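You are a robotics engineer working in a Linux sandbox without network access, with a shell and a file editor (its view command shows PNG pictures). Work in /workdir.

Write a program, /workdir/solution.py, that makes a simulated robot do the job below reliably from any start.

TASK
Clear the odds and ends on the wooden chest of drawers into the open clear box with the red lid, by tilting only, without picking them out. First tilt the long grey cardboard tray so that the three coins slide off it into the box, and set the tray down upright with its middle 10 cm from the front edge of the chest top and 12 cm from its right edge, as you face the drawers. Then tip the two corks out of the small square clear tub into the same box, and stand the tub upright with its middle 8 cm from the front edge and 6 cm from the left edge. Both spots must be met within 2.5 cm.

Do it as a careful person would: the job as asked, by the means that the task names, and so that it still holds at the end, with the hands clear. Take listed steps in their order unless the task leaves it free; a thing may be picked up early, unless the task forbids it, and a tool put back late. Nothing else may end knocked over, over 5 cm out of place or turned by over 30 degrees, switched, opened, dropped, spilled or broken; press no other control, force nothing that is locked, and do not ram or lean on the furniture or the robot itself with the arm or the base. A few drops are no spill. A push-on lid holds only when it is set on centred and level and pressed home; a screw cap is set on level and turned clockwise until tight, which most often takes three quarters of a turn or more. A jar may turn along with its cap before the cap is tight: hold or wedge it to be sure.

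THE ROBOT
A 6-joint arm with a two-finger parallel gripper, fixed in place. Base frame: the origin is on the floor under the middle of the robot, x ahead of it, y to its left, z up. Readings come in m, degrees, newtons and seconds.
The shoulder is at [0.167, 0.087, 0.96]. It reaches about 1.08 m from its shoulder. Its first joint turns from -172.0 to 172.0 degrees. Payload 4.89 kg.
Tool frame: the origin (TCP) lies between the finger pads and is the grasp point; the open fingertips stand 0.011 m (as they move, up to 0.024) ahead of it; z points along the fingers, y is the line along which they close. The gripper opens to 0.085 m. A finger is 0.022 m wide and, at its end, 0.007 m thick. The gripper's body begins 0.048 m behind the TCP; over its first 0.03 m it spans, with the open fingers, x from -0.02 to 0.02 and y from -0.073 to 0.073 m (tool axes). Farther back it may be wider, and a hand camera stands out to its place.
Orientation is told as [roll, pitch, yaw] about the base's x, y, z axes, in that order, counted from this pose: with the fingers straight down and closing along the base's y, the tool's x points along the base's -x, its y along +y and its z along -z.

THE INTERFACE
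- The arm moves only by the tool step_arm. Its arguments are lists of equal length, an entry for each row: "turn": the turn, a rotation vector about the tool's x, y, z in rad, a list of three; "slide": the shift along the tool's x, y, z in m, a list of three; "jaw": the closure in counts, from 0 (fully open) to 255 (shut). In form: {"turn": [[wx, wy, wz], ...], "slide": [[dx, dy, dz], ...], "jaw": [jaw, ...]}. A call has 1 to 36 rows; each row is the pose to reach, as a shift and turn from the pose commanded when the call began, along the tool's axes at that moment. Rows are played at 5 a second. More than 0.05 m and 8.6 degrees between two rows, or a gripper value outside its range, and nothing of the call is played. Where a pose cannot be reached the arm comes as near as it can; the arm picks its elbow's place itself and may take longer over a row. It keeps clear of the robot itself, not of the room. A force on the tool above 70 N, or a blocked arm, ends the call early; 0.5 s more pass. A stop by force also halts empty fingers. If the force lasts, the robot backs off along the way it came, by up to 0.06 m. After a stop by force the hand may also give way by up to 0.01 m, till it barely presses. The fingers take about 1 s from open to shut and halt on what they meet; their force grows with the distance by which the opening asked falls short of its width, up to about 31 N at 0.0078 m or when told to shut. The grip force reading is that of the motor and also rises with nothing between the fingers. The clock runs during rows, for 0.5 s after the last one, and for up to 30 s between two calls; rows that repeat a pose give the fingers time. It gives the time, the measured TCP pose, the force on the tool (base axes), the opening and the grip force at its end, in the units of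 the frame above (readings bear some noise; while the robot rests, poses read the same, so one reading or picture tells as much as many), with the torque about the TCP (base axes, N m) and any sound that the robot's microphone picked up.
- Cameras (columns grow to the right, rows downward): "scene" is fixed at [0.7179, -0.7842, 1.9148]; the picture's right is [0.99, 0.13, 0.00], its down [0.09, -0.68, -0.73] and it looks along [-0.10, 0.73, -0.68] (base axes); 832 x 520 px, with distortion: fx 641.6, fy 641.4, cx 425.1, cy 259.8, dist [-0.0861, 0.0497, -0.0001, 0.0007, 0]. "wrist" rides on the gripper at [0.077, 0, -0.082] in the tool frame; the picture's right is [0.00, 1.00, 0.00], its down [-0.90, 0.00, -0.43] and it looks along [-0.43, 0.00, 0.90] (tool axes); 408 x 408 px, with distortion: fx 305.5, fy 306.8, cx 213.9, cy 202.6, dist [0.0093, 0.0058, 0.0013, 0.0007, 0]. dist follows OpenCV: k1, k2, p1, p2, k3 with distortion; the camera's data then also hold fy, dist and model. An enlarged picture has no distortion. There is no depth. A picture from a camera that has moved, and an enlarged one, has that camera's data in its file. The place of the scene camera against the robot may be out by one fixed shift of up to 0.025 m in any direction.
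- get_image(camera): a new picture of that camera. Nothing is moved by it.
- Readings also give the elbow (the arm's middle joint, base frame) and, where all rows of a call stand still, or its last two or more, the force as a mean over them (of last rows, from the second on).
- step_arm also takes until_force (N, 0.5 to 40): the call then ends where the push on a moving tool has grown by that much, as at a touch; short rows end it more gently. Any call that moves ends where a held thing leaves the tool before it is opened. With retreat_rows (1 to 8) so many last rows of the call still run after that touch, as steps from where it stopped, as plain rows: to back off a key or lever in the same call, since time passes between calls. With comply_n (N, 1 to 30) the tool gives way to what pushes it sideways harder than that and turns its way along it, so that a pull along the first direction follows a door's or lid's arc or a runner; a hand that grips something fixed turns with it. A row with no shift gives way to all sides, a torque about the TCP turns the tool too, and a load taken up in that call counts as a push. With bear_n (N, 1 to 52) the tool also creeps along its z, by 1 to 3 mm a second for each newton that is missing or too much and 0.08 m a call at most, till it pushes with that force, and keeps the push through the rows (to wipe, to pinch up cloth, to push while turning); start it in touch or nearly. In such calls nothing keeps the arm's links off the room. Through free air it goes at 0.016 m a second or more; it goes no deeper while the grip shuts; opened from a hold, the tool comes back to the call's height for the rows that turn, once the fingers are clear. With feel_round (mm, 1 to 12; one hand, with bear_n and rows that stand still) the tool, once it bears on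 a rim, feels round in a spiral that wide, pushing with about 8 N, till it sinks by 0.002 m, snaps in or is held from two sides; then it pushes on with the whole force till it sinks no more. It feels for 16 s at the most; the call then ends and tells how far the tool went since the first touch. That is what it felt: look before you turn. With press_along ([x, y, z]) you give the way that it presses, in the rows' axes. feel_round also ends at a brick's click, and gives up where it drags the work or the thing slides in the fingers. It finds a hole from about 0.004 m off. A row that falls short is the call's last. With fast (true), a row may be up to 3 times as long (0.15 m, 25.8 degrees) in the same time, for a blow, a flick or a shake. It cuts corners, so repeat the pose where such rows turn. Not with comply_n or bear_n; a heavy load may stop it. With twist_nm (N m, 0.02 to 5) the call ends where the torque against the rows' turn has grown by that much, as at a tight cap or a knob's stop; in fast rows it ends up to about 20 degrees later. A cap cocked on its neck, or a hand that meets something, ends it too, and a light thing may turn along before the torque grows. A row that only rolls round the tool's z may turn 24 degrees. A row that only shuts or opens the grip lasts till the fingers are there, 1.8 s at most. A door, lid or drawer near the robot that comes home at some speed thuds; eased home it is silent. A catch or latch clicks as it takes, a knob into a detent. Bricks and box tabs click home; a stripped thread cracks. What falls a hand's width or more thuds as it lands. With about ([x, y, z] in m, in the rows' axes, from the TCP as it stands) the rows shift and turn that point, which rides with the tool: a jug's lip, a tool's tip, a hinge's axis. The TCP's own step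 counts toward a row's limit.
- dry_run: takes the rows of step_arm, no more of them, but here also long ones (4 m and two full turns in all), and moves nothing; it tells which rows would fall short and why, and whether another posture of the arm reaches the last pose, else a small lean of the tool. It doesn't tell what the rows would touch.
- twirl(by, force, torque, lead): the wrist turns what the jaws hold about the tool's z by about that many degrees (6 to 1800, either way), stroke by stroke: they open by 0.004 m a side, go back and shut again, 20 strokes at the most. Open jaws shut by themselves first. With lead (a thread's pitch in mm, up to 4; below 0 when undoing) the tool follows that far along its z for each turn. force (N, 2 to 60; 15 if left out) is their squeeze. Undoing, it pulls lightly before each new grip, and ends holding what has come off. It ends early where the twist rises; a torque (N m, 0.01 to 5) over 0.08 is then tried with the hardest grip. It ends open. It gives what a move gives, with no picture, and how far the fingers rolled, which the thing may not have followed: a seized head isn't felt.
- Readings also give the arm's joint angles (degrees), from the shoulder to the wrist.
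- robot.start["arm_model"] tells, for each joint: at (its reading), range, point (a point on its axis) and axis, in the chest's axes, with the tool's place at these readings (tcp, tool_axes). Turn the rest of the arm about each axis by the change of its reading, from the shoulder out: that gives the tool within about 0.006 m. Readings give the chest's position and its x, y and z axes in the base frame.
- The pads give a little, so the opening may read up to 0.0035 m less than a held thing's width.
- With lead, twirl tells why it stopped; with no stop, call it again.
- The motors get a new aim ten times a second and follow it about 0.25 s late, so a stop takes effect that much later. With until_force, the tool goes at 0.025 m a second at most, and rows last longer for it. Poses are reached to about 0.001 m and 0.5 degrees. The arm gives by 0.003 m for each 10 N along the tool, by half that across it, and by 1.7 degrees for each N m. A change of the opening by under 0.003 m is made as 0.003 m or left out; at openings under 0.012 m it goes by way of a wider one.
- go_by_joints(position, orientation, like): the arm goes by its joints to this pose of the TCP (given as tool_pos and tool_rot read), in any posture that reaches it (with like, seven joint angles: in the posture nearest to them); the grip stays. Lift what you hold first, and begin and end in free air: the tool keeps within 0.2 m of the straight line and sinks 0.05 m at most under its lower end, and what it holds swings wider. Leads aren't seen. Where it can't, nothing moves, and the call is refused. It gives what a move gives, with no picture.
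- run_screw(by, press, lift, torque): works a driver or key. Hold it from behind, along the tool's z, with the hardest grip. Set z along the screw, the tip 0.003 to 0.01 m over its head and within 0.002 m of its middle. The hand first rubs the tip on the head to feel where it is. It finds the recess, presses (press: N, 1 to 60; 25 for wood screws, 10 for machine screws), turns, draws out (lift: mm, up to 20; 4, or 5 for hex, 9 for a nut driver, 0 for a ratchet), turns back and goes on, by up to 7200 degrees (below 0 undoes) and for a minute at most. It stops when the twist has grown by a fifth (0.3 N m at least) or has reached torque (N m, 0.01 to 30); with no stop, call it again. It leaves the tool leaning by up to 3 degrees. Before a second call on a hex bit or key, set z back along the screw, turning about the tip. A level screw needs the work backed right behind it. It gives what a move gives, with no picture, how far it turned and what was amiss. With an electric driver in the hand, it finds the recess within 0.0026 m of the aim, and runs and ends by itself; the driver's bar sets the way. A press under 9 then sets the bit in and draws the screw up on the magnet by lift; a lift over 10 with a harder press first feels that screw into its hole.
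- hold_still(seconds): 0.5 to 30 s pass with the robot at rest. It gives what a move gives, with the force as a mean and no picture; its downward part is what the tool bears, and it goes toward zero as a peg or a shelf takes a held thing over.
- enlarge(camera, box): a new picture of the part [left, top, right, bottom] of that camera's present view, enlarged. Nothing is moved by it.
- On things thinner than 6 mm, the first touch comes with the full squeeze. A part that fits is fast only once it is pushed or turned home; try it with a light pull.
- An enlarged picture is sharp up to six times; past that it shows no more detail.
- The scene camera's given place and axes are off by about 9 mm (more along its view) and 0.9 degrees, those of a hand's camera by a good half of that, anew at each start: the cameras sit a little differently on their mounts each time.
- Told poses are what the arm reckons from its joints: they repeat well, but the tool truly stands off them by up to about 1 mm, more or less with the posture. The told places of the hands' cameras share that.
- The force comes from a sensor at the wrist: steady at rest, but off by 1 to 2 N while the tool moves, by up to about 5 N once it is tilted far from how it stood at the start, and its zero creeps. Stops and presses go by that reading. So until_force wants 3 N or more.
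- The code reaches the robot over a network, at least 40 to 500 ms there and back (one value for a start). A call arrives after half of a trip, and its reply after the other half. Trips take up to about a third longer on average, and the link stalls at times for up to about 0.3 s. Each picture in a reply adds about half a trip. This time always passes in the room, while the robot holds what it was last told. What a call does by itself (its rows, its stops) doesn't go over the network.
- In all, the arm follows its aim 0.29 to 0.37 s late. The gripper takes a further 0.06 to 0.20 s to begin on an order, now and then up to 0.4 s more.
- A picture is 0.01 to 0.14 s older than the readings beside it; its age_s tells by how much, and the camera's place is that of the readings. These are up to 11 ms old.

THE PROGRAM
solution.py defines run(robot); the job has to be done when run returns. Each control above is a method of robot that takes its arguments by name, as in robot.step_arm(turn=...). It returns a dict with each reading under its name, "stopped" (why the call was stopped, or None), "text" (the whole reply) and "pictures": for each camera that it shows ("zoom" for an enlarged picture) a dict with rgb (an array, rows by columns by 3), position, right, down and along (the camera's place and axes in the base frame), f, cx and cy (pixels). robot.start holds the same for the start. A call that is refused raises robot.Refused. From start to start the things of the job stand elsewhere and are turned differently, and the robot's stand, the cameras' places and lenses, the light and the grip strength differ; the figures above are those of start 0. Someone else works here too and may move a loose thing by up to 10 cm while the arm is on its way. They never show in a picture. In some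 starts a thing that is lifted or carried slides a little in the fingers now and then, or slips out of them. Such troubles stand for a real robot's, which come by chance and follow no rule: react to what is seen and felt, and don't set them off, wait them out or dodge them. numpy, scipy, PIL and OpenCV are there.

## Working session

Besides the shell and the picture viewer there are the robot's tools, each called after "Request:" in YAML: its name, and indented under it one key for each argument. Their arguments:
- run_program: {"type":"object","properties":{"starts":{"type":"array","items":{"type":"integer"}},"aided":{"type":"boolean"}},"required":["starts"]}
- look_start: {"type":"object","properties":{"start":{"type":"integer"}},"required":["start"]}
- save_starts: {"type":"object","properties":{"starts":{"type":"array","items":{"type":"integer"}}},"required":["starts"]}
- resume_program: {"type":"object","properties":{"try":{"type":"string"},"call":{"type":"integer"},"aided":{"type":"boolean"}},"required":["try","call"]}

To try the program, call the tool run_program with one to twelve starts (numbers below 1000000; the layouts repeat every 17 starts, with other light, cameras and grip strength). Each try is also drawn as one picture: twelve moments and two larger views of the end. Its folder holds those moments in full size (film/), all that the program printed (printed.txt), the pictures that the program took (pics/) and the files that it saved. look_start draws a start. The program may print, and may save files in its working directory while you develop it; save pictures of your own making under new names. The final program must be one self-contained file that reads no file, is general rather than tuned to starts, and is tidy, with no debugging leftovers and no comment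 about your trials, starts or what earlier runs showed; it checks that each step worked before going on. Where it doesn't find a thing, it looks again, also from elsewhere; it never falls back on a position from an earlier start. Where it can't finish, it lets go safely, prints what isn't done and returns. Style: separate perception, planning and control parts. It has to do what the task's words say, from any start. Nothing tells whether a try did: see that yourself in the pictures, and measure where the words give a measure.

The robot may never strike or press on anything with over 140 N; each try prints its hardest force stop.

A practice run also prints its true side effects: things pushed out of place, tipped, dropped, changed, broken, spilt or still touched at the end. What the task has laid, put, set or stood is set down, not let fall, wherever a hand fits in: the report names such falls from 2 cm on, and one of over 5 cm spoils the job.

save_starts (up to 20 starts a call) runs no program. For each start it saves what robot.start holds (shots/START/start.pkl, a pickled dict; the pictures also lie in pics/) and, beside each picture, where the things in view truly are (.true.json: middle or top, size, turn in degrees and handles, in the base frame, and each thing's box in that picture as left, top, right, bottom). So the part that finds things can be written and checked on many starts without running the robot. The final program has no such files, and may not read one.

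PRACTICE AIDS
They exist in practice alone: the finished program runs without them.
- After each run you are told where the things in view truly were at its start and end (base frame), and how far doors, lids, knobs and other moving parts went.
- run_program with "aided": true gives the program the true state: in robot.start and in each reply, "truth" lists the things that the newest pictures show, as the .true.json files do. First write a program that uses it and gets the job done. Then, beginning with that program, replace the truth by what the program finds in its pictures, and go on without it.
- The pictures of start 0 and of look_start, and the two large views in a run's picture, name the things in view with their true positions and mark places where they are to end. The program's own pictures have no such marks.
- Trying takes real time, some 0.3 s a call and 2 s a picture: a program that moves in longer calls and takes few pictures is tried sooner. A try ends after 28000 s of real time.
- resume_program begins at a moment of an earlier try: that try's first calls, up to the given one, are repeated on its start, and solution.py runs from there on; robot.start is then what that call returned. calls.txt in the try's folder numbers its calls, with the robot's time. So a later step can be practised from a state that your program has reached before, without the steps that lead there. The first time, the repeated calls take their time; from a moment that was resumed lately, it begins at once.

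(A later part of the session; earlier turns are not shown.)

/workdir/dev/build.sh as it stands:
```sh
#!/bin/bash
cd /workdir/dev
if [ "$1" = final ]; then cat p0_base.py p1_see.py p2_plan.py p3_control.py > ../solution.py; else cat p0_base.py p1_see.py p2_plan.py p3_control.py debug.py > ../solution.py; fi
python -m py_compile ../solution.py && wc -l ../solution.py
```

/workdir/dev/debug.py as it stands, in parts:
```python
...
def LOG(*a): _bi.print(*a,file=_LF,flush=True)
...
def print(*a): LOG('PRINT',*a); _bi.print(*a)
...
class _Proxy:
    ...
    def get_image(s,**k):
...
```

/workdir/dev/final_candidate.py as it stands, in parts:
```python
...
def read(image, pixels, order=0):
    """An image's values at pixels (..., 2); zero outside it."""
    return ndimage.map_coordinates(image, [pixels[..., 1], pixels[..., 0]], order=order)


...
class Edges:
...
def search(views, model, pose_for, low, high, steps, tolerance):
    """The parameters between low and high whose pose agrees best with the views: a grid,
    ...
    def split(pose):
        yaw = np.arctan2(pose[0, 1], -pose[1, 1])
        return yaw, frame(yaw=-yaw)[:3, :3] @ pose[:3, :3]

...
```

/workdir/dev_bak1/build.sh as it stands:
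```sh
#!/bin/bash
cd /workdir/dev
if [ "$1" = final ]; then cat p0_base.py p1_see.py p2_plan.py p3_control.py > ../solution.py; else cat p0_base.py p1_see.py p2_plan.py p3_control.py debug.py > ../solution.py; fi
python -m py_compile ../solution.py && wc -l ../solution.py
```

View /tmp/a.png

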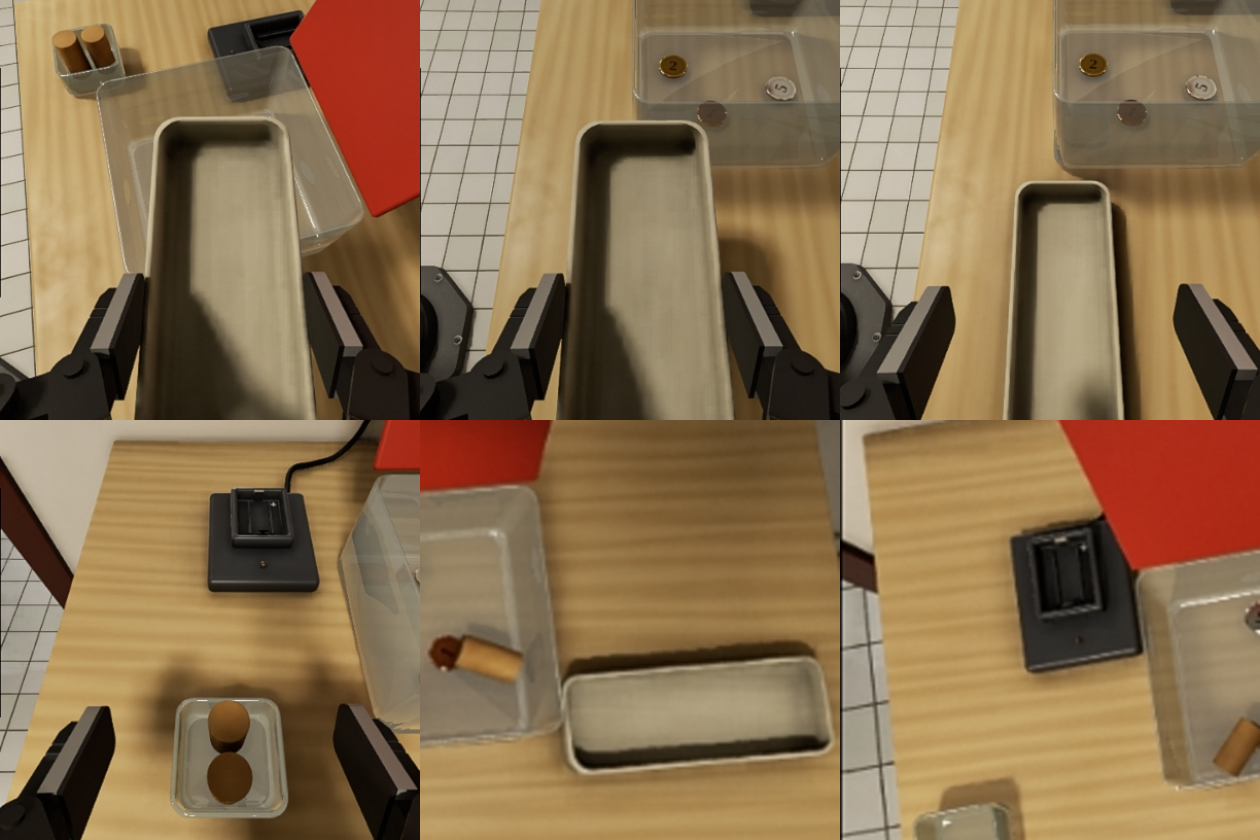

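View /workdir/runs/020_start204/film.png

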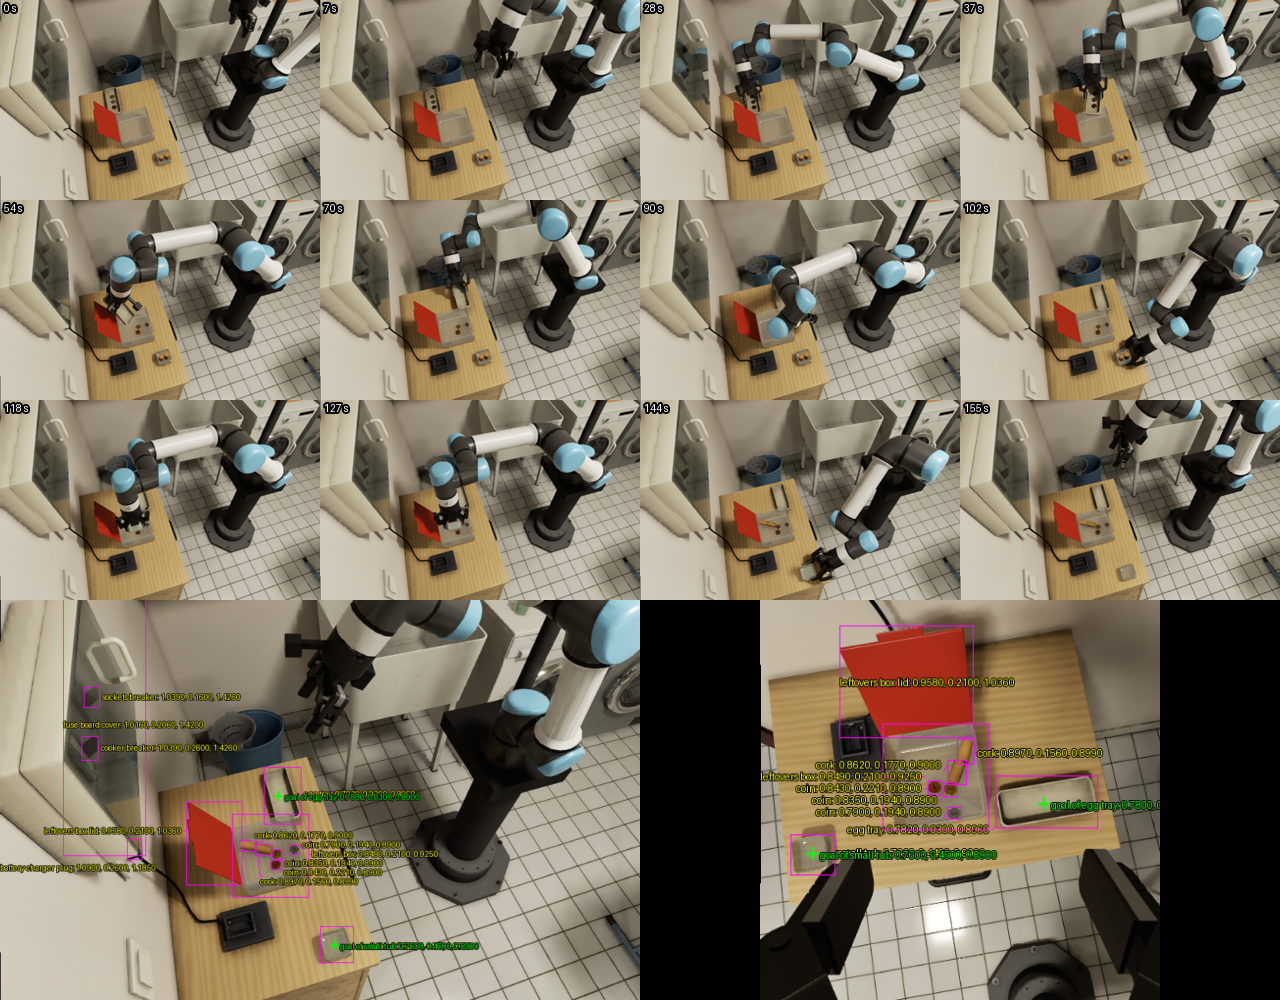

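Request:
run_program:
  starts: [1003,2417,5120,9001,12345,27182,31415,44444,65537,77013,123456,654321]
  aided: false

```text
start 1003: the program ran to its end; ended at 176 s after 52 calls; force stops 0; side effects: none; picture: runs/021_start1003/film.png
truly, at the start (base frame, m): egg tray middle [0.93, 0.01, 0.896], turned -90.0 degrees; leftovers box middle [0.85, 0.21, 0.925], turned -90.0 degrees; coin middle [0.93, -0.025, 0.89], turned -90.0 degrees; coin middle [0.93, 0.01, 0.89], turned -90.0 degrees; coin middle [0.93, 0.045, 0.89], turned -90.0 degrees; hall chest top top [0.78, 0.21, 0.885], turned -90.0 degrees; small tub middle [0.76, 0.38, 0.9], turned -90.0 degrees; cork middle [0.773, 0.38, 0.909], turned -90.0 degrees; cork middle [0.747, 0.38, 0.909], turned -90.0 degrees
truly, at the end (base frame, m): egg tray middle [0.779, 0.029, 0.896], turned -90.0 degrees; leftovers box middle [0.849, 0.21, 0.925], turned -90.0 degrees; coin middle [0.797, 0.243, 0.89], turned -96.0 degrees; coin middle [0.829, 0.237, 0.89], turned 70.0 degrees; coin middle [0.874, 0.211, 0.89], turned -174.0 degrees; small tub middle [0.761, 0.449, 0.9], turned -90.0 degrees; cork middle [0.858, 0.175, 0.899], turned -122.0 degrees; cork middle [0.901, 0.177, 0.899], turned -89.0 degrees; fuse board cover middle [1.016, 0.205, 1.42], turned to 0.0 degrees (shut 0.0, open 110.0); sockets breaker middle [1.039, 0.16, 1.426], turned to 60.0 degrees (shut 0.0, open 60.0); cooker breaker middle [1.039, 0.26, 1.426], turned to 60.0 degrees (shut 0.0, open 60.0); leftovers box lid middle [0.958, 0.21, 1.036], turned to 114.8 degrees (shut 0.0, open 115.0); battery charger plug middle [1.09, 0.26, 1.185], turned -90.0 degrees
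truly, parts that move: fuse board cover turns from 0 (shut) to 110 (open) degrees: 0 at the start, 0 to 0 on the way, 0 at the end; cooker breaker turns from 0 (shut) to 60 (open) degrees: 60 at the start, 60 to 60 on the way, 60 at the end; sockets breaker turns from 0 (shut) to 60 (open) degrees: 60 at the start, 60 to 60 on the way, 60 at the end; leftovers box lid turns from 0 (shut) to 115 (open) degrees: 115 at the start, 114.8 to 115 on the way, 114.8 at the end; hall chest top drawer slides from 0 (shut) to 290 (open) mm: 0 at the start, 0 to 0 on the way, 0 at the end; hall chest second drawer slides from 0 (shut) to 290 (open) mm: 0 at the start, 0 to 0 on the way, 0 at the end; sprung minus contact slides from 0 (shut) to 3 (open) mm: -0 at the start, -0 to -0 on the way, -0 at the end; hall light switch slides from 0 (shut) to 3 (open) mm: -0 at the start, -0 to -0 on the way, -0 at the end
Done.

start 2417: the program ran to its end; ended at 148 s after 52 calls; force stops 0; side effects: none; picture: runs/021_start2417/film.png
truly, at the start (base frame, m): egg tray middle [0.93, 0.01, 0.896], turned -90.0 degrees; leftovers box middle [0.85, 0.21, 0.925], turned -90.0 degrees; coin middle [0.93, -0.025, 0.89], turned -90.0 degrees; coin middle [0.93, 0.01, 0.89], turned -90.0 degrees; coin middle [0.93, 0.045, 0.89], turned -90.0 degrees; hall chest top top [0.78, 0.21, 0.885], turned -90.0 degrees; small tub middle [0.76, 0.38, 0.9], turned -90.0 degrees; cork middle [0.773, 0.38, 0.909], turned -90.0 degrees; cork middle [0.747, 0.38, 0.909], turned -90.0 degrees
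truly, at the end (base frame, m): egg tray middle [0.777, 0.032, 0.896], turned -90.0 degrees; leftovers box middle [0.85, 0.21, 0.925], turned -90.0 degrees; coin middle [0.831, 0.252, 0.89], turned 15.0 degrees; coin middle [0.814, 0.218, 0.89], turned -161.0 degrees; coin middle [0.852, 0.2, 0.89], turned -51.0 degrees; hall chest top top [0.78, 0.21, 0.885], turned -90.0 degrees; small tub middle [0.759, 0.449, 0.9], turned -90.0 degrees; cork middle [0.823, 0.163, 0.899], turned 122.0 degrees; cork middle [0.851, 0.181, 0.901], turned 51.0 degrees; fuse board cover middle [1.016, 0.206, 1.42], turned to 0.0 degrees (shut 0.0, open 110.0); sockets breaker middle [1.039, 0.16, 1.426], turned to 60.0 degrees (shut 0.0, open 60.0); cooker breaker middle [1.039, 0.26, 1.426], turned to 60.0 degrees (shut 0.0, open 60.0); leftovers box lid middle [0.958, 0.21, 1.036], turned to 115.0 degrees (shut 0.0, open 115.0); battery charger plug middle [1.09, 0.26, 1.185], turned -90.0 degrees
truly, parts that move: fuse board cover turns from 0 (shut) to 110 (open) degrees: 0 at the start, 0 to 0 on the way, 0 at the end; sockets breaker turns from 0 (shut) to 60 (open) degrees: 60 at the start, 60 to 60 on the way, 60 at the end; cooker breaker turns from 0 (shut) to 60 (open) degrees: 60 at the start, 60 to 60 on the way, 60 at the end; leftovers box lid turns from 0 (shut) to 115 (open) degrees: 115 at the start, 115 to 115 on the way, 115 at the end; hall chest top drawer slides from 0 (shut) to 290 (open) mm: 0 at the start, 0 to 0 on the way, 0 at the end; hall chest second drawer slides from 0 (shut) to 290 (open) mm: 0 at the start, 0 to 0 on the way, 0 at the end; sprung minus contact slides from 0 (shut) to 3 (open) mm: -0 at the start, -0 to -0 on the way, -0 at the end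; hall light switch slides from 0 (shut) to 3 (open) mm: -0 at the start, -0 to -0 on the way, -0 at the end
Done.

start 5120: the program ran to its end; ended at 158 s after 54 calls; force stops 0; side effects: none; picture: runs/021_start5120/film.png
truly, at the start (base frame, m): egg tray middle [0.93, 0.01, 0.896], turned -90.0 degrees; leftovers box middle [0.85, 0.21, 0.925], turned -90.0 degrees; coin middle [0.93, -0.025, 0.89], turned -90.0 degrees; coin middle [0.93, 0.01, 0.89], turned -90.0 degrees; coin middle [0.93, 0.045, 0.89], turned -90.0 degrees; hall chest top top [0.78, 0.21, 0.885], turned -90.0 degrees; small tub middle [0.76, 0.38, 0.9], turned -90.0 degrees; cork middle [0.773, 0.38, 0.909], turned -90.0 degrees; cork middle [0.747, 0.38, 0.909], turned -90.0 degrees
truly, at the end (base frame, m): egg tray middle [0.782, 0.027, 0.896], turned -90.0 degrees; leftovers box middle [0.85, 0.21, 0.925], turned -90.0 degrees; coin middle [0.842, 0.17, 0.89], turned 132.0 degrees; coin middle [0.826, 0.202, 0.89], turned -143.0 degrees; coin middle [0.85, 0.204, 0.89], turned -15.0 degrees; hall chest top top [0.78, 0.21, 0.885], turned -90.0 degrees; small tub middle [0.762, 0.448, 0.9], turned -90.0 degrees; cork middle [0.827, 0.192, 0.911], turned 114.0 degrees; cork middle [0.798, 0.193, 0.91], turned 62.0 degrees; fuse board cover middle [1.016, 0.205, 1.42], turned to 0.0 degrees (shut 0.0, open 110.0); sockets breaker middle [1.039, 0.16, 1.426], turned to 60.0 degrees (shut 0.0, open 60.0); cooker breaker middle [1.039, 0.26, 1.426], turned to 60.0 degrees (shut 0.0, open 60.0); leftovers box lid middle [0.958, 0.21, 1.036], turned to 115.0 degrees (shut 0.0, open 115.0); battery charger plug middle [1.09, 0.26, 1.185], turned -90.0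 degrees
truly, parts that move: fuse board cover turns from 0 (shut) to 110 (open) degrees: 0 at the start, 0 to 0 on the way, 0 at the end; cooker breaker turns from 0 (shut) to 60 (open) degrees: 60 at the start, 60 to 60 on the way, 60 at the end; leftovers box lid turns from 0 (shut) to 115 (open) degrees: 115 at the start, 115 to 115 on the way, 115 at the end; sockets breaker turns from 0 (shut) to 60 (open) degrees: 60 at the start, 60 to 60 on the way, 60 at the end; hall chest top drawer slides from 0 (shut) to 290 (open) mm: 0 at the start, 0 to 0 on the way, 0 at the end; hall chest second drawer slides from 0 (shut) to 290 (open) mm: 0 at the start, 0 to 0 on the way, 0 at the end; sprung minus contact slides from 0 (shut) to 3 (open) mm: -0 at the start, -0 to -0 on the way, -0 at the end; hall light switch slides from 0 (shut) to 3 (open) mm: -0 at the start, -0 to -0 on the way, -0 at the end
Done.

start 9001: the program ran to its end; ended at 184 s after 53 calls; force stops 0; side effects: none; picture: runs/021_start9001/film.png
truly, at the start (base frame, m): egg tray middle [0.88, -0.04, 0.896], turned -90.0 degrees; leftovers box middle [0.8, 0.16, 0.925], turned -90.0 degrees; coin middle [0.88, -0.075, 0.89], turned -90.0 degrees; coin middle [0.88, -0.04, 0.89], turned -90.0 degrees; coin middle [0.88, -0.005, 0.89], turned -90.0 degrees; hall chest top top [0.73, 0.16, 0.885], turned -90.0 degrees; small tub middle [0.71, 0.33, 0.9], turned -90.0 degrees; cork middle [0.723, 0.33, 0.909], turned -90.0 degrees; cork middle [0.697, 0.33, 0.909], turned -90.0 degrees
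truly, at the end (base frame, m): egg tray middle [0.73, -0.019, 0.896], turned -90.0 degrees; leftovers box middle [0.8, 0.16, 0.925], turned -90.0 degrees; coin middle [0.78, 0.184, 0.89], turned -82.0 degrees; coin middle [0.746, 0.16, 0.89], turned 137.0 degrees; coin middle [0.816, 0.166, 0.89], turned 1.0 degrees; hall chest top top [0.73, 0.16, 0.885], turned -90.0 degrees; small tub middle [0.714, 0.399, 0.9], turned -90.0 degrees; cork middle [0.781, 0.143, 0.899], turned 84.0 degrees; cork middle [0.787, 0.11, 0.899], turned 54.0 degrees; fuse board cover middle [0.966, 0.156, 1.42], turned to 0.0 degrees (shut 0.0, open 110.0); sockets breaker middle [0.989, 0.11, 1.426], turned to 60.0 degrees (shut 0.0, open 60.0); cooker breaker middle [0.989, 0.21, 1.426], turned to 60.0 degrees (shut 0.0, open 60.0); leftovers box lid middle [0.908, 0.16, 1.036], turned to 115.0 degrees (shut 0.0, open 115.0); battery charger plug middle [1.04, 0.21, 1.185], turned -90.0 degrees
truly, parts that move: fuse board cover turns from 0 (shut) to 110 (open) degrees: 0 at the start, 0 to 0 on the way, 0 at the end; cooker breaker turns from 0 (shut) to 60 (open) degrees: 60 at the start, 60 to 60 on the way, 60 at the end; sockets breaker turns from 0 (shut) to 60 (open) degrees: 60 at the start, 60 to 60 on the way, 60 at the end; leftovers box lid turns from 0 (shut) to 115 (open) degrees: 115 at the start, 115 to 115 on the way, 115 at the end; hall chest top drawer slides from 0 (shut) to 290 (open) mm: 0 at the start, 0 to 0 on the way, 0 at the end; hall chest second drawer slides from 0 (shut) to 290 (open) mm: 0 at the start, 0 to 0 on the way, 0 at the end; hall light switch slides from 0 (shut) to 3 (open) mm: -0 at the start, -0 to -0 on the way, -0 at the end; sprung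 minus contact slides from 0 (shut) to 3 (open) mm: -0 at the start, -0 to -0 on the way, -0 at the end
Done.

start 12345: the program ran to its end; ended at 167 s after 52 calls; force stops 0; side effects: none; picture: runs/021_start12345/film.png
truly, at the start (base frame, m): egg tray middle [0.93, 0.01, 0.896], turned -90.0 degrees; leftovers box middle [0.85, 0.21, 0.925], turned -90.0 degrees; coin middle [0.93, -0.025, 0.89], turned -90.0 degrees; coin middle [0.93, 0.01, 0.89], turned -90.0 degrees; coin middle [0.93, 0.045, 0.89], turned -90.0 degrees; hall chest top top [0.78, 0.21, 0.885], turned -90.0 degrees; small tub middle [0.76, 0.38, 0.9], turned -90.0 degrees; cork middle [0.773, 0.38, 0.909], turned -90.0 degrees; cork middle [0.747, 0.38, 0.909], turned -90.0 degrees
truly, at the end (base frame, m): egg tray middle [0.781, 0.028, 0.896], turned -90.0 degrees; leftovers box middle [0.85, 0.21, 0.925], turned -90.0 degrees; coin middle [0.834, 0.242, 0.89], turned -33.0 degrees; coin middle [0.86, 0.243, 0.89], turned -111.0 degrees; coin middle [0.87, 0.196, 0.89], turned -70.0 degrees; hall chest top top [0.78, 0.21, 0.885], turned -90.0 degrees; small tub middle [0.763, 0.449, 0.9], turned -90.0 degrees; cork middle [0.807, 0.207, 0.899], turned -81.0 degrees; cork middle [0.836, 0.176, 0.899], turned -52.0 degrees; fuse board cover middle [1.016, 0.206, 1.42], turned to 0.0 degrees (shut 0.0, open 110.0); sockets breaker middle [1.039, 0.16, 1.426], turned to 60.0 degrees (shut 0.0, open 60.0); leftovers box lid middle [0.958, 0.21, 1.036], turned to 115.0 degrees (shut 0.0, open 115.0); battery charger plug middle [1.09, 0.26, 1.185], turned -90.0 degrees
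truly, parts that move: fuse board cover turns from 0 (shut) to 110 (open) degrees: 0 at the start, 0 to 0 on the way, 0 at the end; sockets breaker turns from 0 (shut) to 60 (open) degrees: 60 at the start, 60 to 60 on the way, 60 at the end; leftovers box lid turns from 0 (shut) to 115 (open) degrees: 115 at the start, 115 to 115 on the way, 115 at the end; hall chest top drawer slides from 0 (shut) to 290 (open) mm: 0 at the start, 0 to 0 on the way, 0 at the end; hall chest second drawer slides from 0 (shut) to 290 (open) mm: 0 at the start, 0 to 0 on the way, 0 at the end; sprung minus contact slides from 0 (shut) to 3 (open) mm: -0 at the start, -0 to -0 on the way, -0 at the end; hall light switch slides from 0 (shut) to 3 (open) mm: -0 at the start, -0 to -0 on the way, -0 at the end
Done.

start 27182: the program ran to its end; ended at 184 s after 53 calls; force stops 0; side effects: none; picture: runs/021_start27182/film.png
truly, at the start (base frame, m): egg tray middle [0.88, -0.04, 0.896], turned -90.0 degrees; leftovers box middle [0.8, 0.16, 0.925], turned -90.0 degrees; coin middle [0.88, -0.075, 0.89], turned -90.0 degrees; coin middle [0.88, -0.04, 0.89], turned -90.0 degrees; coin middle [0.88, -0.005, 0.89], turned -90.0 degrees; hall chest top top [0.73, 0.16, 0.885], turned -90.0 degrees; small tub middle [0.71, 0.33, 0.9], turned -90.0 degrees; cork middle [0.723, 0.33, 0.909], turned -90.0 degrees; cork middle [0.697, 0.33, 0.909], turned -90.0 degrees
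truly, at the end (base frame, m): egg tray middle [0.728, -0.017, 0.896], turned -90.0 degrees; leftovers box middle [0.8, 0.16, 0.925], turned -90.0 degrees; coin middle [0.774, 0.2, 0.89], turned 80.0 degrees; coin middle [0.8, 0.117, 0.89], turned -105.0 degrees; coin middle [0.803, 0.156, 0.89], turned 152.0 degrees; hall chest top top [0.73, 0.16, 0.885], turned -90.0 degrees; small tub middle [0.709, 0.401, 0.9], turned -90.0 degrees; cork middle [0.774, 0.171, 0.9], turned -157.0 degrees; cork middle [0.844, 0.15, 0.899], turned 163.0 degrees; fuse board cover middle [0.966, 0.155, 1.42], turned to 0.0 degrees (shut 0.0, open 110.0); sockets breaker middle [0.989, 0.11, 1.426], turned to 60.0 degrees (shut 0.0, open 60.0); leftovers box lid middle [0.908, 0.16, 1.036], turned to 115.0 degrees (shut 0.0, open 115.0); battery charger plug middle [1.04, 0.21, 1.185], turned -90.0 degrees
truly, parts that move: fuse board cover turns from 0 (shut) to 110 (open) degrees: 0 at the start, 0 to 0 on the way, 0 at the end; sockets breaker turns from 0 (shut) to 60 (open) degrees: 60 at the start, 60 to 60 on the way, 60 at the end; leftovers box lid turns from 0 (shut) to 115 (open) degrees: 115 at the start, 115 to 115 on the way, 115 at the end; hall chest top drawer slides from 0 (shut) to 290 (open) mm: 0 at the start, 0 to 0 on the way, 0 at the end; hall chest second drawer slides from 0 (shut) to 290 (open) mm: 0 at the start, 0 to 0 on the way, 0 at the end; hall light switch slides from 0 (shut) to 3 (open) mm: -0 at the start, -0 to -0 on the way, -0 at the end; sprung minus contact slides from 0 (shut) to 3 (open) mm: -0 at the start, -0 to -0 on the way, -0 at the end
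Done.

start 31415: the program ran to its end; ended at 180 s after 53 calls; force stops 0; side effects: none; picture: runs/021_start31415/film.png
truly, at the start (base frame, m): egg tray middle [0.88, -0.04, 0.896], turned -90.0 degrees; leftovers box middle [0.8, 0.16, 0.925], turned -90.0 degrees; coin middle [0.88, -0.075, 0.89], turned -90.0 degrees; coin middle [0.88, -0.04, 0.89], turned -90.0 degrees; coin middle [0.88, -0.005, 0.89], turned -90.0 degrees; hall chest top top [0.73, 0.16, 0.885], turned -90.0 degrees; small tub middle [0.71, 0.33, 0.9], turned -90.0 degrees; cork middle [0.723, 0.33, 0.909], turned -90.0 degrees; cork middle [0.697, 0.33, 0.909], turned -90.0 degrees
truly, at the end (base frame, m): egg tray middle [0.732, -0.018, 0.896], turned -90.0 degrees; leftovers box middle [0.8, 0.16, 0.925], turned -90.0 degrees; coin middle [0.743, 0.153, 0.89], turned -155.0 degrees; coin middle [0.742, 0.186, 0.892], turned -142.0 degrees; coin middle [0.746, 0.201, 0.89], turned -180.0 degrees; hall chest top top [0.73, 0.16, 0.885], turned -90.0 degrees; small tub middle [0.713, 0.399, 0.9], turned -90.0 degrees; cork middle [0.786, 0.123, 0.899], turned 133.0 degrees; cork middle [0.751, 0.126, 0.899], turned 112.0 degrees; fuse board cover middle [0.966, 0.156, 1.42], turned to 0.0 degrees (shut 0.0, open 110.0); sockets breaker middle [0.989, 0.11, 1.426], turned to 60.0 degrees (shut 0.0, open 60.0); cooker breaker middle [0.989, 0.21, 1.426], turned to 60.0 degrees (shut 0.0, open 60.0); leftovers box lid middle [0.908, 0.16, 1.036], turned to 115.0 degrees (shut 0.0, open 115.0); battery charger plug middle [1.04, 0.21, 1.185], turned -90.0 degrees
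truly, parts that move: fuse board cover turns from 0 (shut) to 110 (open) degrees: 0 at the start, 0 to 0 on the way, 0 at the end; cooker breaker turns from 0 (shut) to 60 (open) degrees: 60 at the start, 60 to 60 on the way, 60 at the end; sockets breaker turns from 0 (shut) to 60 (open) degrees: 60 at the start, 60 to 60 on the way, 60 at the end; leftovers box lid turns from 0 (shut) to 115 (open) degrees: 115 at the start, 115 to 115 on the way, 115 at the end; hall chest top drawer slides from 0 (shut) to 290 (open) mm: 0 at the start, 0 to 0 on the way, 0 at the end; hall light switch slides from 0 (shut) to 3 (open) mm: -0 at the start, -0 to -0 on the way, -0 at the end; sprung minus contact slides from 0 (shut) to 3 (open) mm: -0 at the start, -0 to -0 on the way, -0 at the end
Done.

start 44444: the program ran to its end; ended at 149 s after 52 calls; force stops 0; side effects: none; picture: runs/021_start44444/film.png
truly, at the start (base frame, m): egg tray middle [0.93, 0.01, 0.896], turned -90.0 degrees; leftovers box middle [0.85, 0.21, 0.925], turned -90.0 degrees; coin middle [0.93, -0.025, 0.89], turned -90.0 degrees; coin middle [0.93, 0.01, 0.89], turned -90.0 degrees; coin middle [0.93, 0.045, 0.89], turned -90.0 degrees; hall chest top top [0.78, 0.21, 0.885], turned -90.0 degrees; small tub middle [0.76, 0.38, 0.9], turned -90.0 degrees; cork middle [0.773, 0.38, 0.909], turned -90.0 degrees; cork middle [0.747, 0.38, 0.909], turned -90.0 degrees
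truly, at the end (base frame, m): egg tray middle [0.782, 0.028, 0.896], turned -90.0 degrees; leftovers box middle [0.85, 0.21, 0.925], turned -90.0 degrees; coin middle [0.785, 0.224, 0.9], turned -46.0 degrees; coin middle [0.815, 0.221, 0.89], turned -76.0 degrees; coin middle [0.811, 0.207, 0.892], turned 0.0 degrees; hall chest top top [0.78, 0.21, 0.885], turned -90.0 degrees; small tub middle [0.762, 0.45, 0.9], turned -90.0 degrees; cork middle [0.884, 0.159, 0.899], turned 175.0 degrees; cork middle [0.857, 0.171, 0.899], turned -35.0 degrees; fuse board cover middle [1.016, 0.205, 1.42], turned to 0.0 degrees (shut 0.0, open 110.0); sockets breaker middle [1.039, 0.16, 1.426], turned to 60.0 degrees (shut 0.0, open 60.0); cooker breaker middle [1.039, 0.26, 1.426], turned to 60.0 degrees (shut 0.0, open 60.0); leftovers box lid middle [0.958, 0.21, 1.036], turned to 115.0 degrees (shut 0.0, open 115.0)
truly, parts that move: fuse board cover turns from 0 (shut) to 110 (open) degrees: 0 at the start, 0 to 0 on the way, 0 at the end; cooker breaker turns from 0 (shut) to 60 (open) degrees: 60 at the start, 60 to 60 on the way, 60 at the end; sockets breaker turns from 0 (shut) to 60 (open) degrees: 60 at the start, 60 to 60 on the way, 60 at the end; leftovers box lid turns from 0 (shut) to 115 (open) degrees: 115 at the start, 115 to 115 on the way, 115 at the end; hall chest top drawer slides from 0 (shut) to 290 (open) mm: 0 at the start, 0 to 0 on the way, 0 at the end; hall chest second drawer slides from 0 (shut) to 290 (open) mm: 0 at the start, 0 to 0 on the way, 0 at the end; sprung minus contact slides from 0 (shut) to 3 (open) mm: -0 at the start, -0 to -0 on the way, -0 at the end
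Done.

start 65537: the program ran to its end; ended at 178 s after 53 calls; force stops 0; side effects: none; picture: runs/021_start65537/film.png
truly, at the start (base frame, m): egg tray middle [0.88, -0.04, 0.896], turned -90.0 degrees; leftovers box middle [0.8, 0.16, 0.925], turned -90.0 degrees; coin middle [0.88, -0.075, 0.89], turned -90.0 degrees; coin middle [0.88, -0.04, 0.89], turned -90.0 degrees; coin middle [0.88, -0.005, 0.89], turned -90.0 degrees; hall chest top top [0.73, 0.16, 0.885], turned -90.0 degrees; small tub middle [0.71, 0.33, 0.9], turned -90.0 degrees; cork middle [0.723, 0.33, 0.909], turned -90.0 degrees; cork middle [0.697, 0.33, 0.909], turned -90.0 degrees
truly, at the end (base frame, m): egg tray middle [0.733, -0.02, 0.896], turned -90.0 degrees; leftovers box middle [0.8, 0.16, 0.925], turned -90.0 degrees; coin middle [0.764, 0.125, 0.89], turned -70.0 degrees; coin middle [0.762, 0.157, 0.891], turned 176.0 degrees; coin middle [0.785, 0.163, 0.89], turned -55.0 degrees; hall chest top top [0.73, 0.16, 0.885], turned -90.0 degrees; small tub middle [0.713, 0.397, 0.9], turned -90.0 degrees; cork middle [0.788, 0.171, 0.901], turned -128.0 degrees; cork middle [0.751, 0.132, 0.901], turned 113.0 degrees; fuse board cover middle [0.966, 0.155, 1.42], turned to 0.0 degrees (shut 0.0, open 110.0); sockets breaker middle [0.989, 0.11, 1.426], turned to 60.0 degrees (shut 0.0, open 60.0); cooker breaker middle [0.989, 0.21, 1.426], turned to 60.0 degrees (shut 0.0, open 60.0); leftovers box lid middle [0.908, 0.16, 1.036], turned to 115.0 degrees (shut 0.0, open 115.0); battery charger plug middle [1.04, 0.21, 1.185], turned -90.0 degrees
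truly, parts that move: fuse board cover turns from 0 (shut) to 110 (open) degrees: 0 at the start, 0 to 0 on the way, 0 at the end; cooker breaker turns from 0 (shut) to 60 (open) degrees: 60 at the start, 60 to 60 on the way, 60 at the end; sockets breaker turns from 0 (shut) to 60 (open) degrees: 60 at the start, 60 to 60 on the way, 60 at the end; leftovers box lid turns from 0 (shut) to 115 (open) degrees: 115 at the start, 115 to 115 on the way, 115 at the end; hall chest top drawer slides from 0 (shut) to 290 (open) mm: 0 at the start, 0 to 0 on the way, 0 at the end; hall chest second drawer slides from 0 (shut) to 290 (open) mm: 0 at the start, 0 to 0 on the way, 0 at the end; hall light switch slides from 0 (shut) to 3 (open) mm: -0 at the start, -0 to -0 on the way, -0 at the end; sprung minus contact slides from 0 (shut) to 3 (open) mm: -0 at the start, -0 to -0 on the way, -0 at the end
Done.

start 77013: the program ran to its end; ended at 178 s after 54 calls; force stops 0; side effects: none; picture: runs/021_start77013/film.png
truly, at the start (base frame, m): egg tray middle [0.93, 0.01, 0.896], turned -90.0 degrees; leftovers box middle [0.85, 0.21, 0.925], turned -90.0 degrees; coin middle [0.93, -0.025, 0.89], turned -90.0 degrees; coin middle [0.93, 0.01, 0.89], turned -90.0 degrees; coin middle [0.93, 0.045, 0.89], turned -90.0 degrees; hall chest top top [0.78, 0.21, 0.885], turned -90.0 degrees; small tub middle [0.76, 0.38, 0.9], turned -90.0 degrees; cork middle [0.773, 0.38, 0.909], turned -90.0 degrees; cork middle [0.747, 0.38, 0.909], turned -90.0 degrees
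truly, at the end (base frame, m): egg tray middle [0.781, 0.029, 0.896], turned -91.0 degrees; leftovers box middle [0.85, 0.21, 0.925], turned -90.0 degrees; coin middle [0.793, 0.179, 0.89], turned -143.0 degrees; coin middle [0.803, 0.256, 0.89], turned -111.0 degrees; coin middle [0.907, 0.193, 0.89], turned -20.0 degrees; hall chest top top [0.78, 0.21, 0.885], turned -90.0 degrees; small tub middle [0.763, 0.448, 0.9], turned -90.0 degrees; cork middle [0.803, 0.164, 0.9], turned 137.0 degrees; cork middle [0.831, 0.157, 0.899], turned -57.0 degrees; fuse board cover middle [1.016, 0.205, 1.42], turned to 0.0 degrees (shut 0.0, open 110.0); sockets breaker middle [1.039, 0.16, 1.426], turned to 60.0 degrees (shut 0.0, open 60.0); cooker breaker middle [1.039, 0.26, 1.426], turned to 60.0 degrees (shut 0.0, open 60.0); leftovers box lid middle [0.958, 0.21, 1.036], turned to 115.0 degrees (shut 0.0, open 115.0); battery charger plug middle [1.09, 0.26, 1.185], turned -90.0 degrees
truly, parts that move: fuse board cover turns from 0 (shut) to 110 (open) degrees: 0 at the start, 0 to 0 on the way, 0 at the end; cooker breaker turns from 0 (shut) to 60 (open) degrees: 60 at the start, 60 to 60 on the way, 60 at the end; sockets breaker turns from 0 (shut) to 60 (open) degrees: 60 at the start, 60 to 60 on the way, 60 at the end; leftovers box lid turns from 0 (shut) to 115 (open) degrees: 115 at the start, 115 to 115 on the way, 115 at the end; hall chest top drawer slides from 0 (shut) to 290 (open) mm: 0 at the start, 0 to 0 on the way, 0 at the end; hall chest second drawer slides from 0 (shut) to 290 (open) mm: 0 at the start, 0 to 0 on the way, 0 at the end; hall light switch slides from 0 (shut) to 3 (open) mm: -0 at the start, -0 to -0 on the way, -0 at the end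; sprung minus contact slides from 0 (shut) to 3 (open) mm: -0 at the start, -0 to -0 on the way, -0 at the end
Done.

start 123456: the program ran to its end; ended at 185 s after 55 calls; force stops 0; side effects: none; picture: runs/021_start123456/film.png
truly, at the start (base frame, m): egg tray middle [0.88, -0.04, 0.896], turned -90.0 degrees; leftovers box middle [0.8, 0.16, 0.925], turned -90.0 degrees; coin middle [0.88, -0.075, 0.89], turned -90.0 degrees; coin middle [0.88, -0.04, 0.89], turned -90.0 degrees; coin middle [0.88, -0.005, 0.89], turned -90.0 degrees; hall chest top top [0.73, 0.16, 0.885], turned -90.0 degrees; small tub middle [0.71, 0.33, 0.9], turned -90.0 degrees; cork middle [0.723, 0.33, 0.909], turned -90.0 degrees; cork middle [0.697, 0.33, 0.909], turned -90.0 degrees
truly, at the end (base frame, m): egg tray middle [0.732, -0.019, 0.896], turned -91.0 degrees; leftovers box middle [0.8, 0.16, 0.925], turned -90.0 degrees; coin middle [0.77, 0.131, 0.89], turned 6.0 degrees; coin middle [0.772, 0.177, 0.89], turned 137.0 degrees; coin middle [0.796, 0.168, 0.89], turned 179.0 degrees; hall chest top top [0.73, 0.16, 0.885], turned -90.0 degrees; small tub middle [0.713, 0.399, 0.9], turned -90.0 degrees; cork middle [0.831, 0.112, 0.899], turned -141.0 degrees; cork middle [0.852, 0.118, 0.899], turned -141.0 degrees; fuse board cover middle [0.966, 0.155, 1.42], turned to 0.0 degrees (shut 0.0, open 110.0); sockets breaker middle [0.989, 0.11, 1.426], turned to 60.0 degrees (shut 0.0, open 60.0); leftovers box lid middle [0.908, 0.16, 1.036], turned to 115.0 degrees (shut 0.0, open 115.0); battery charger plug middle [1.04, 0.21, 1.185], turned -90.0 degrees
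truly, parts that move: fuse board cover turns from 0 (shut) to 110 (open) degrees: 0 at the start, 0 to 0 on the way, 0 at the end; sockets breaker turns from 0 (shut) to 60 (open) degrees: 60 at the start, 60 to 60 on the way, 60 at the end; leftovers box lid turns from 0 (shut) to 115 (open) degrees: 115 at the start, 115 to 115 on the way, 115 at the end; hall chest top drawer slides from 0 (shut) to 290 (open) mm: 0 at the start, 0 to 0 on the way, 0 at the end; hall chest second drawer slides from 0 (shut) to 290 (open) mm: 0 at the start, 0 to 0 on the way, 0 at the end; hall light switch slides from 0 (shut) to 3 (open) mm: -0 at the start, -0 to -0 on the way, -0 at the end; sprung minus contact slides from 0 (shut) to 3 (open) mm: -0 at the start, -0 to -0 on the way, -0 at the end
Done.

start 654321: the program ran to its end; ended at 188 s after 55 calls; force stops 0; side effects: none; picture: runs/021_start654321/film.png
truly, at the start (base frame, m): egg tray middle [0.88, -0.04, 0.896], turned -90.0 degrees; leftovers box middle [0.8, 0.16, 0.925], turned -90.0 degrees; coin middle [0.88, -0.075, 0.89], turned -90.0 degrees; coin middle [0.88, -0.04, 0.89], turned -90.0 degrees; coin middle [0.88, -0.005, 0.89], turned -90.0 degrees; hall chest top top [0.73, 0.16, 0.885], turned -90.0 degrees; small tub middle [0.71, 0.33, 0.9], turned -90.0 degrees; cork middle [0.723, 0.33, 0.909], turned -90.0 degrees; cork middle [0.697, 0.33, 0.909], turned -90.0 degrees
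truly, at the end (base frame, m): egg tray middle [0.731, -0.021, 0.896], turned -91.0 degrees; leftovers box middle [0.8, 0.16, 0.925], turned -90.0 degrees; coin middle [0.75, 0.108, 0.89], turned -104.0 degrees; coin middle [0.745, 0.181, 0.89], turned 118.0 degrees; coin middle [0.741, 0.147, 0.89], turned 177.0 degrees; hall chest top top [0.73, 0.16, 0.885], turned -90.0 degrees; small tub middle [0.713, 0.399, 0.9], turned -89.0 degrees; cork middle [0.821, 0.127, 0.899], turned -115.0 degrees; cork middle [0.85, 0.139, 0.899], turned 40.0 degrees; fuse board cover middle [0.966, 0.155, 1.42], turned to 0.0 degrees (shut 0.0, open 110.0); sockets breaker middle [0.989, 0.11, 1.426], turned to 60.0 degrees (shut 0.0, open 60.0); cooker breaker middle [0.989, 0.21, 1.426], turned to 60.0 degrees (shut 0.0, open 60.0); leftovers box lid middle [0.908, 0.16, 1.036], turned to 115.0 degrees (shut 0.0, open 115.0); battery charger plug middle [1.04, 0.21, 1.185], turned -90.0 degrees
truly, parts that move: fuse board cover turns from 0 (shut) to 110 (open) degrees: 0 at the start, 0 to 0 on the way, 0 at the end; cooker breaker turns from 0 (shut) to 60 (open) degrees: 60 at the start, 60 to 60 on the way, 60 at the end; sockets breaker turns from 0 (shut) to 60 (open) degrees: 60 at the start, 60 to 60 on the way, 60 at the end; leftovers box lid turns from 0 (shut) to 115 (open) degrees: 115 at the start, 115 to 115 on the way, 115 at the end; hall chest top drawer slides from 0 (shut) to 290 (open) mm: 0 at the start, 0 to 0 on the way, 0 at the end; hall chest second drawer slides from 0 (shut) to 290 (open) mm: 0 at the start, 0 to 0 on the way, 0 at the end; hall light switch slides from 0 (shut) to 3 (open) mm: -0 at the start, -0 to -0 on the way, -0 at the end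; sprung minus contact slides from 0 (shut) to 3 (open) mm: -0 at the start, -0 to -0 on the way, -0 at the end
Done.
```

```bash
cd /workdir/dev; ./build.sh; cat >> ../solution.py <<'E'

_sa=_Proxy.step_arm
def _step(s,**k):
    r=_sa(s,**k); t=s.r.get_image(camera='scene').get('truth',[])
    LOG('     BOXNOW',[(q['centre'],q.get('yaw')) for q in t if q['name'] in('leftovers box','leftovers box lid')],[q['centre'] for q in t if q['name']=='cork'])
    return r
_Proxy.step_arm=_step
E
```

```text
1435 ../solution.py
```

Request:
run_program:
  starts: [1003,204,208]
  aided: true

```text
start 1003: the program ran to its end; ended at 190 s after 83 calls; force stops 0; side effects: none; picture: runs/022_start1003/film.png
truly, at the start (base frame, m): egg tray middle [0.93, 0.01, 0.896], turned -90.0 degrees; leftovers box middle [0.85, 0.21, 0.925], turned -90.0 degrees; coin middle [0.93, -0.025, 0.89], turned -90.0 degrees; coin middle [0.93, 0.01, 0.89], turned -90.0 degrees; coin middle [0.93, 0.045, 0.89], turned -90.0 degrees; hall chest top top [0.78, 0.21, 0.885], turned -90.0 degrees; small tub middle [0.76, 0.38, 0.9], turned -90.0 degrees; cork middle [0.773, 0.38, 0.909], turned -90.0 degrees; cork middle [0.747, 0.38, 0.909], turned -90.0 degrees
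truly, at the end (base frame, m): egg tray middle [0.781, 0.031, 0.896], turned -90.0 degrees; leftovers box middle [0.85, 0.21, 0.925], turned -90.0 degrees; coin middle [0.864, 0.185, 0.89], turned -112.0 degrees; coin middle [0.87, 0.214, 0.89], turned 12.0 degrees; coin middle [0.852, 0.251, 0.89], turned 46.0 degrees; small tub middle [0.761, 0.449, 0.9], turned -90.0 degrees; cork middle [0.831, 0.185, 0.908], turned 93.0 degrees; cork middle [0.797, 0.175, 0.899], turned 150.0 degrees; fuse board cover middle [1.016, 0.205, 1.42], turned to 0.0 degrees (shut 0.0, open 110.0); sockets breaker middle [1.039, 0.16, 1.426], turned to 60.0 degrees (shut 0.0, open 60.0); cooker breaker middle [1.039, 0.26, 1.426], turned to 60.0 degrees (shut 0.0, open 60.0); leftovers box lid middle [0.958, 0.21, 1.036], turned to 115.0 degrees (shut 0.0, open 115.0); battery charger plug middle [1.09, 0.26, 1.185], turned -90.0 degrees
truly, parts that move: fuse board cover turns from 0 (shut) to 110 (open) degrees: 0 at the start, 0 to 0 on the way, 0 at the end; cooker breaker turns from 0 (shut) to 60 (open) degrees: 60 at the start, 60 to 60 on the way, 60 at the end; sockets breaker turns from 0 (shut) to 60 (open) degrees: 60 at the start, 60 to 60 on the way, 60 at the end; leftovers box lid turns from 0 (shut) to 115 (open) degrees: 115 at the start, 115 to 115 on the way, 115 at the end; hall chest top drawer slides from 0 (shut) to 290 (open) mm: 0 at the start, 0 to 0 on the way, 0 at the end; hall chest second drawer slides from 0 (shut) to 290 (open) mm: 0 at the start, 0 to 0 on the way, 0 at the end; hall light switch slides from 0 (shut) to 3 (open) mm: -0 at the start, -0 to -0 on the way, -0 at the end; sprung minus contact slides from 0 (shut) to 3 (open) mm: -0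 at the start, -0 to -0 on the way, -0 at the end
Done.

start 204: the program ran to its end; ended at 156 s after 85 calls; force stops 0; side effects: none; picture: runs/022_start204/film.png
truly, at the start (base frame, m): egg tray middle [0.93, 0.01, 0.896], turned -90.0 degrees; leftovers box middle [0.85, 0.21, 0.925], turned -90.0 degrees; coin middle [0.93, -0.025, 0.89], turned -90.0 degrees; coin middle [0.93, 0.01, 0.89], turned -90.0 degrees; coin middle [0.93, 0.045, 0.89], turned -90.0 degrees; hall chest top top [0.78, 0.21, 0.885], turned -90.0 degrees; small tub middle [0.76, 0.38, 0.9], turned -90.0 degrees; cork middle [0.773, 0.38, 0.909], turned -90.0 degrees; cork middle [0.747, 0.38, 0.909], turned -90.0 degrees
truly, at the end (base frame, m): egg tray middle [0.783, 0.029, 0.896], turned -90.0 degrees; leftovers box middle [0.85, 0.21, 0.925], turned -90.0 degrees; coin middle [0.832, 0.248, 0.89], turned 173.0 degrees; coin middle [0.829, 0.211, 0.89], turned 40.0 degrees; coin middle [0.807, 0.218, 0.891], turned -12.0 degrees; hall chest top top [0.78, 0.21, 0.885], turned -90.0 degrees; small tub middle [0.762, 0.447, 0.9], turned -90.0 degrees; cork middle [0.809, 0.197, 0.899], turned 75.0 degrees; cork middle [0.799, 0.166, 0.899], turned 8.0 degrees; fuse board cover middle [1.016, 0.206, 1.42], turned to 0.0 degrees (shut 0.0, open 110.0); sockets breaker middle [1.039, 0.16, 1.426], turned to 60.0 degrees (shut 0.0, open 60.0); cooker breaker middle [1.039, 0.26, 1.426], turned to 60.0 degrees (shut 0.0, open 60.0); leftovers box lid middle [0.958, 0.21, 1.036], turned to 115.0 degrees (shut 0.0, open 115.0); battery charger plug middle [1.09, 0.26, 1.185], turned -90.0 degrees
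truly, parts that move: fuse board cover turns from 0 (shut) to 110 (open) degrees: 0 at the start, 0 to 0 on the way, 0 at the end; cooker breaker turns from 0 (shut) to 60 (open) degrees: 60 at the start, 60 to 60 on the way, 60 at the end; sockets breaker turns from 0 (shut) to 60 (open) degrees: 60 at the start, 60 to 60 on the way, 60 at the end; leftovers box lid turns from 0 (shut) to 115 (open) degrees: 115 at the start, 115 to 115 on the way, 115 at the end; hall chest top drawer slides from 0 (shut) to 290 (open) mm: 0 at the start, 0 to 0 on the way, 0 at the end; hall chest second drawer slides from 0 (shut) to 290 (open) mm: 0 at the start, 0 to 0 on the way, 0 at the end; sprung minus contact slides from 0 (shut) to 3 (open) mm: -0 at the start, -0 to -0 on the way, -0 at the end; hall light switch slides from 0 (shut) to 3 (open) mm: -0 at the start, -0 to -0 on the way, -0 at the end
Done.

start 208: the program ran to its end; ended at 166 s after 83 calls; force stops 0; side effects: none; picture: runs/022_start208/film.png
truly, at the start (base frame, m): egg tray middle [0.88, 0.01, 0.896], turned -90.0 degrees; leftovers box middle [0.8, 0.21, 0.925], turned -90.0 degrees; coin middle [0.88, -0.025, 0.89], turned -90.0 degrees; coin middle [0.88, 0.01, 0.89], turned -90.0 degrees; coin middle [0.88, 0.045, 0.89], turned -90.0 degrees; hall chest top top [0.73, 0.21, 0.885], turned -90.0 degrees; small tub middle [0.71, 0.38, 0.9], turned -90.0 degrees; cork middle [0.723, 0.38, 0.909], turned -90.0 degrees; cork middle [0.697, 0.38, 0.909], turned -90.0 degrees
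truly, at the end (base frame, m): egg tray middle [0.732, 0.028, 0.896], turned -90.0 degrees; leftovers box middle [0.8, 0.21, 0.925], turned -90.0 degrees; coin middle [0.749, 0.225, 0.89], turned -150.0 degrees; coin middle [0.743, 0.166, 0.89], turned 91.0 degrees; coin middle [0.853, 0.195, 0.89], turned 169.0 degrees; hall chest top top [0.73, 0.21, 0.885], turned -90.0 degrees; small tub middle [0.714, 0.448, 0.9], turned -90.0 degrees; cork middle [0.815, 0.22, 0.899], turned 156.0 degrees; cork middle [0.852, 0.161, 0.899], turned -151.0 degrees; fuse board cover middle [0.966, 0.206, 1.42], turned to 0.0 degrees (shut 0.0, open 110.0); sockets breaker middle [0.989, 0.16, 1.426], turned to 60.0 degrees (shut 0.0, open 60.0); leftovers box lid middle [0.908, 0.21, 1.036], turned to 115.0 degrees (shut 0.0, open 115.0); battery charger plug middle [1.04, 0.26, 1.185], turned -90.0 degrees
truly, parts that move: fuse board cover turns from 0 (shut) to 110 (open) degrees: 0 at the start, 0 to 0 on the way, 0 at the end; sockets breaker turns from 0 (shut) to 60 (open) degrees: 60 at the start, 60 to 60 on the way, 60 at the end; leftovers box lid turns from 0 (shut) to 115 (open) degrees: 115 at the start, 115 to 115 on the way, 115 at the end; hall chest top drawer slides from 0 (shut) to 290 (open) mm: 0 at the start, 0 to 0 on the way, 0 at the end; hall chest second drawer slides from 0 (shut) to 290 (open) mm: 0 at the start, 0 to 0 on the way, 0 at the end; hall light switch slides from 0 (shut) to 3 (open) mm: -0 at the start, -0 to -0 on the way, -0 at the end; sprung minus contact slides from 0 (shut) to 3 (open) mm: -0 at the start, -0 to -0 on the way, -0 at the end
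Done.
```

```bash
cd /workdir; cp dev/final_candidate.py solution.py; md5sum solution.py; for s in 1003 204 208; do echo == $s; python - <<E
import re
L=open('/workdir/runs/022_start$s/log.txt').read().split('\n'); last=None
for i,l in enumerate(L):
    if 'BOXNOW' in l:
        m=re.search(r'\(\[[^\]]*, 0\.92\d*\][^)]*\)',l)
        if m and m.group(0)!=last:
            print(L[i-1][:150]); print(l[:230]); last=m.group(0)
E
done
```

```text
ba6742d4ee3f5b817656c6f0d01155af  solution.py
== 1003
  step 7.2 25 jaw 0 [0.715, 0.2273, 1.3315] [1.3, 31.4, -155.3] op 0.0853 0.0 F [3.4, 1.2, -0.8]  
     BOXNOW [([0.85, 0.21, 0.925], -90.0), ([0.958, 0.21, 1.036], None)] [[0.773, 0.38, 0.909], [0.747, 0.38, 0.909]]
== 204
  step 6.5 25 jaw 0 [0.7088, 0.2428, 1.3267] [1.1, 31.9, -153.7] op 0.0851 0.1 F [-0.6, 1.0, -2.4]  
     BOXNOW [([0.85, 0.21, 0.925], -90.0), ([0.958, 0.21, 1.036], None)] [[0.773, 0.38, 0.909], [0.747, 0.38, 0.909]]
== 208
  step 7.0 26 jaw 0 [0.6811, 0.2438, 1.3073] [0.5, 31.6, -158.6] op 0.0852 0.1 F [1.2, -1.4, -1.1]  
     BOXNOW [([0.8, 0.21, 0.925], -90.0), ([0.908, 0.21, 1.036], None)] [[0.723, 0.38, 0.909], [0.697, 0.38, 0.909]]
```

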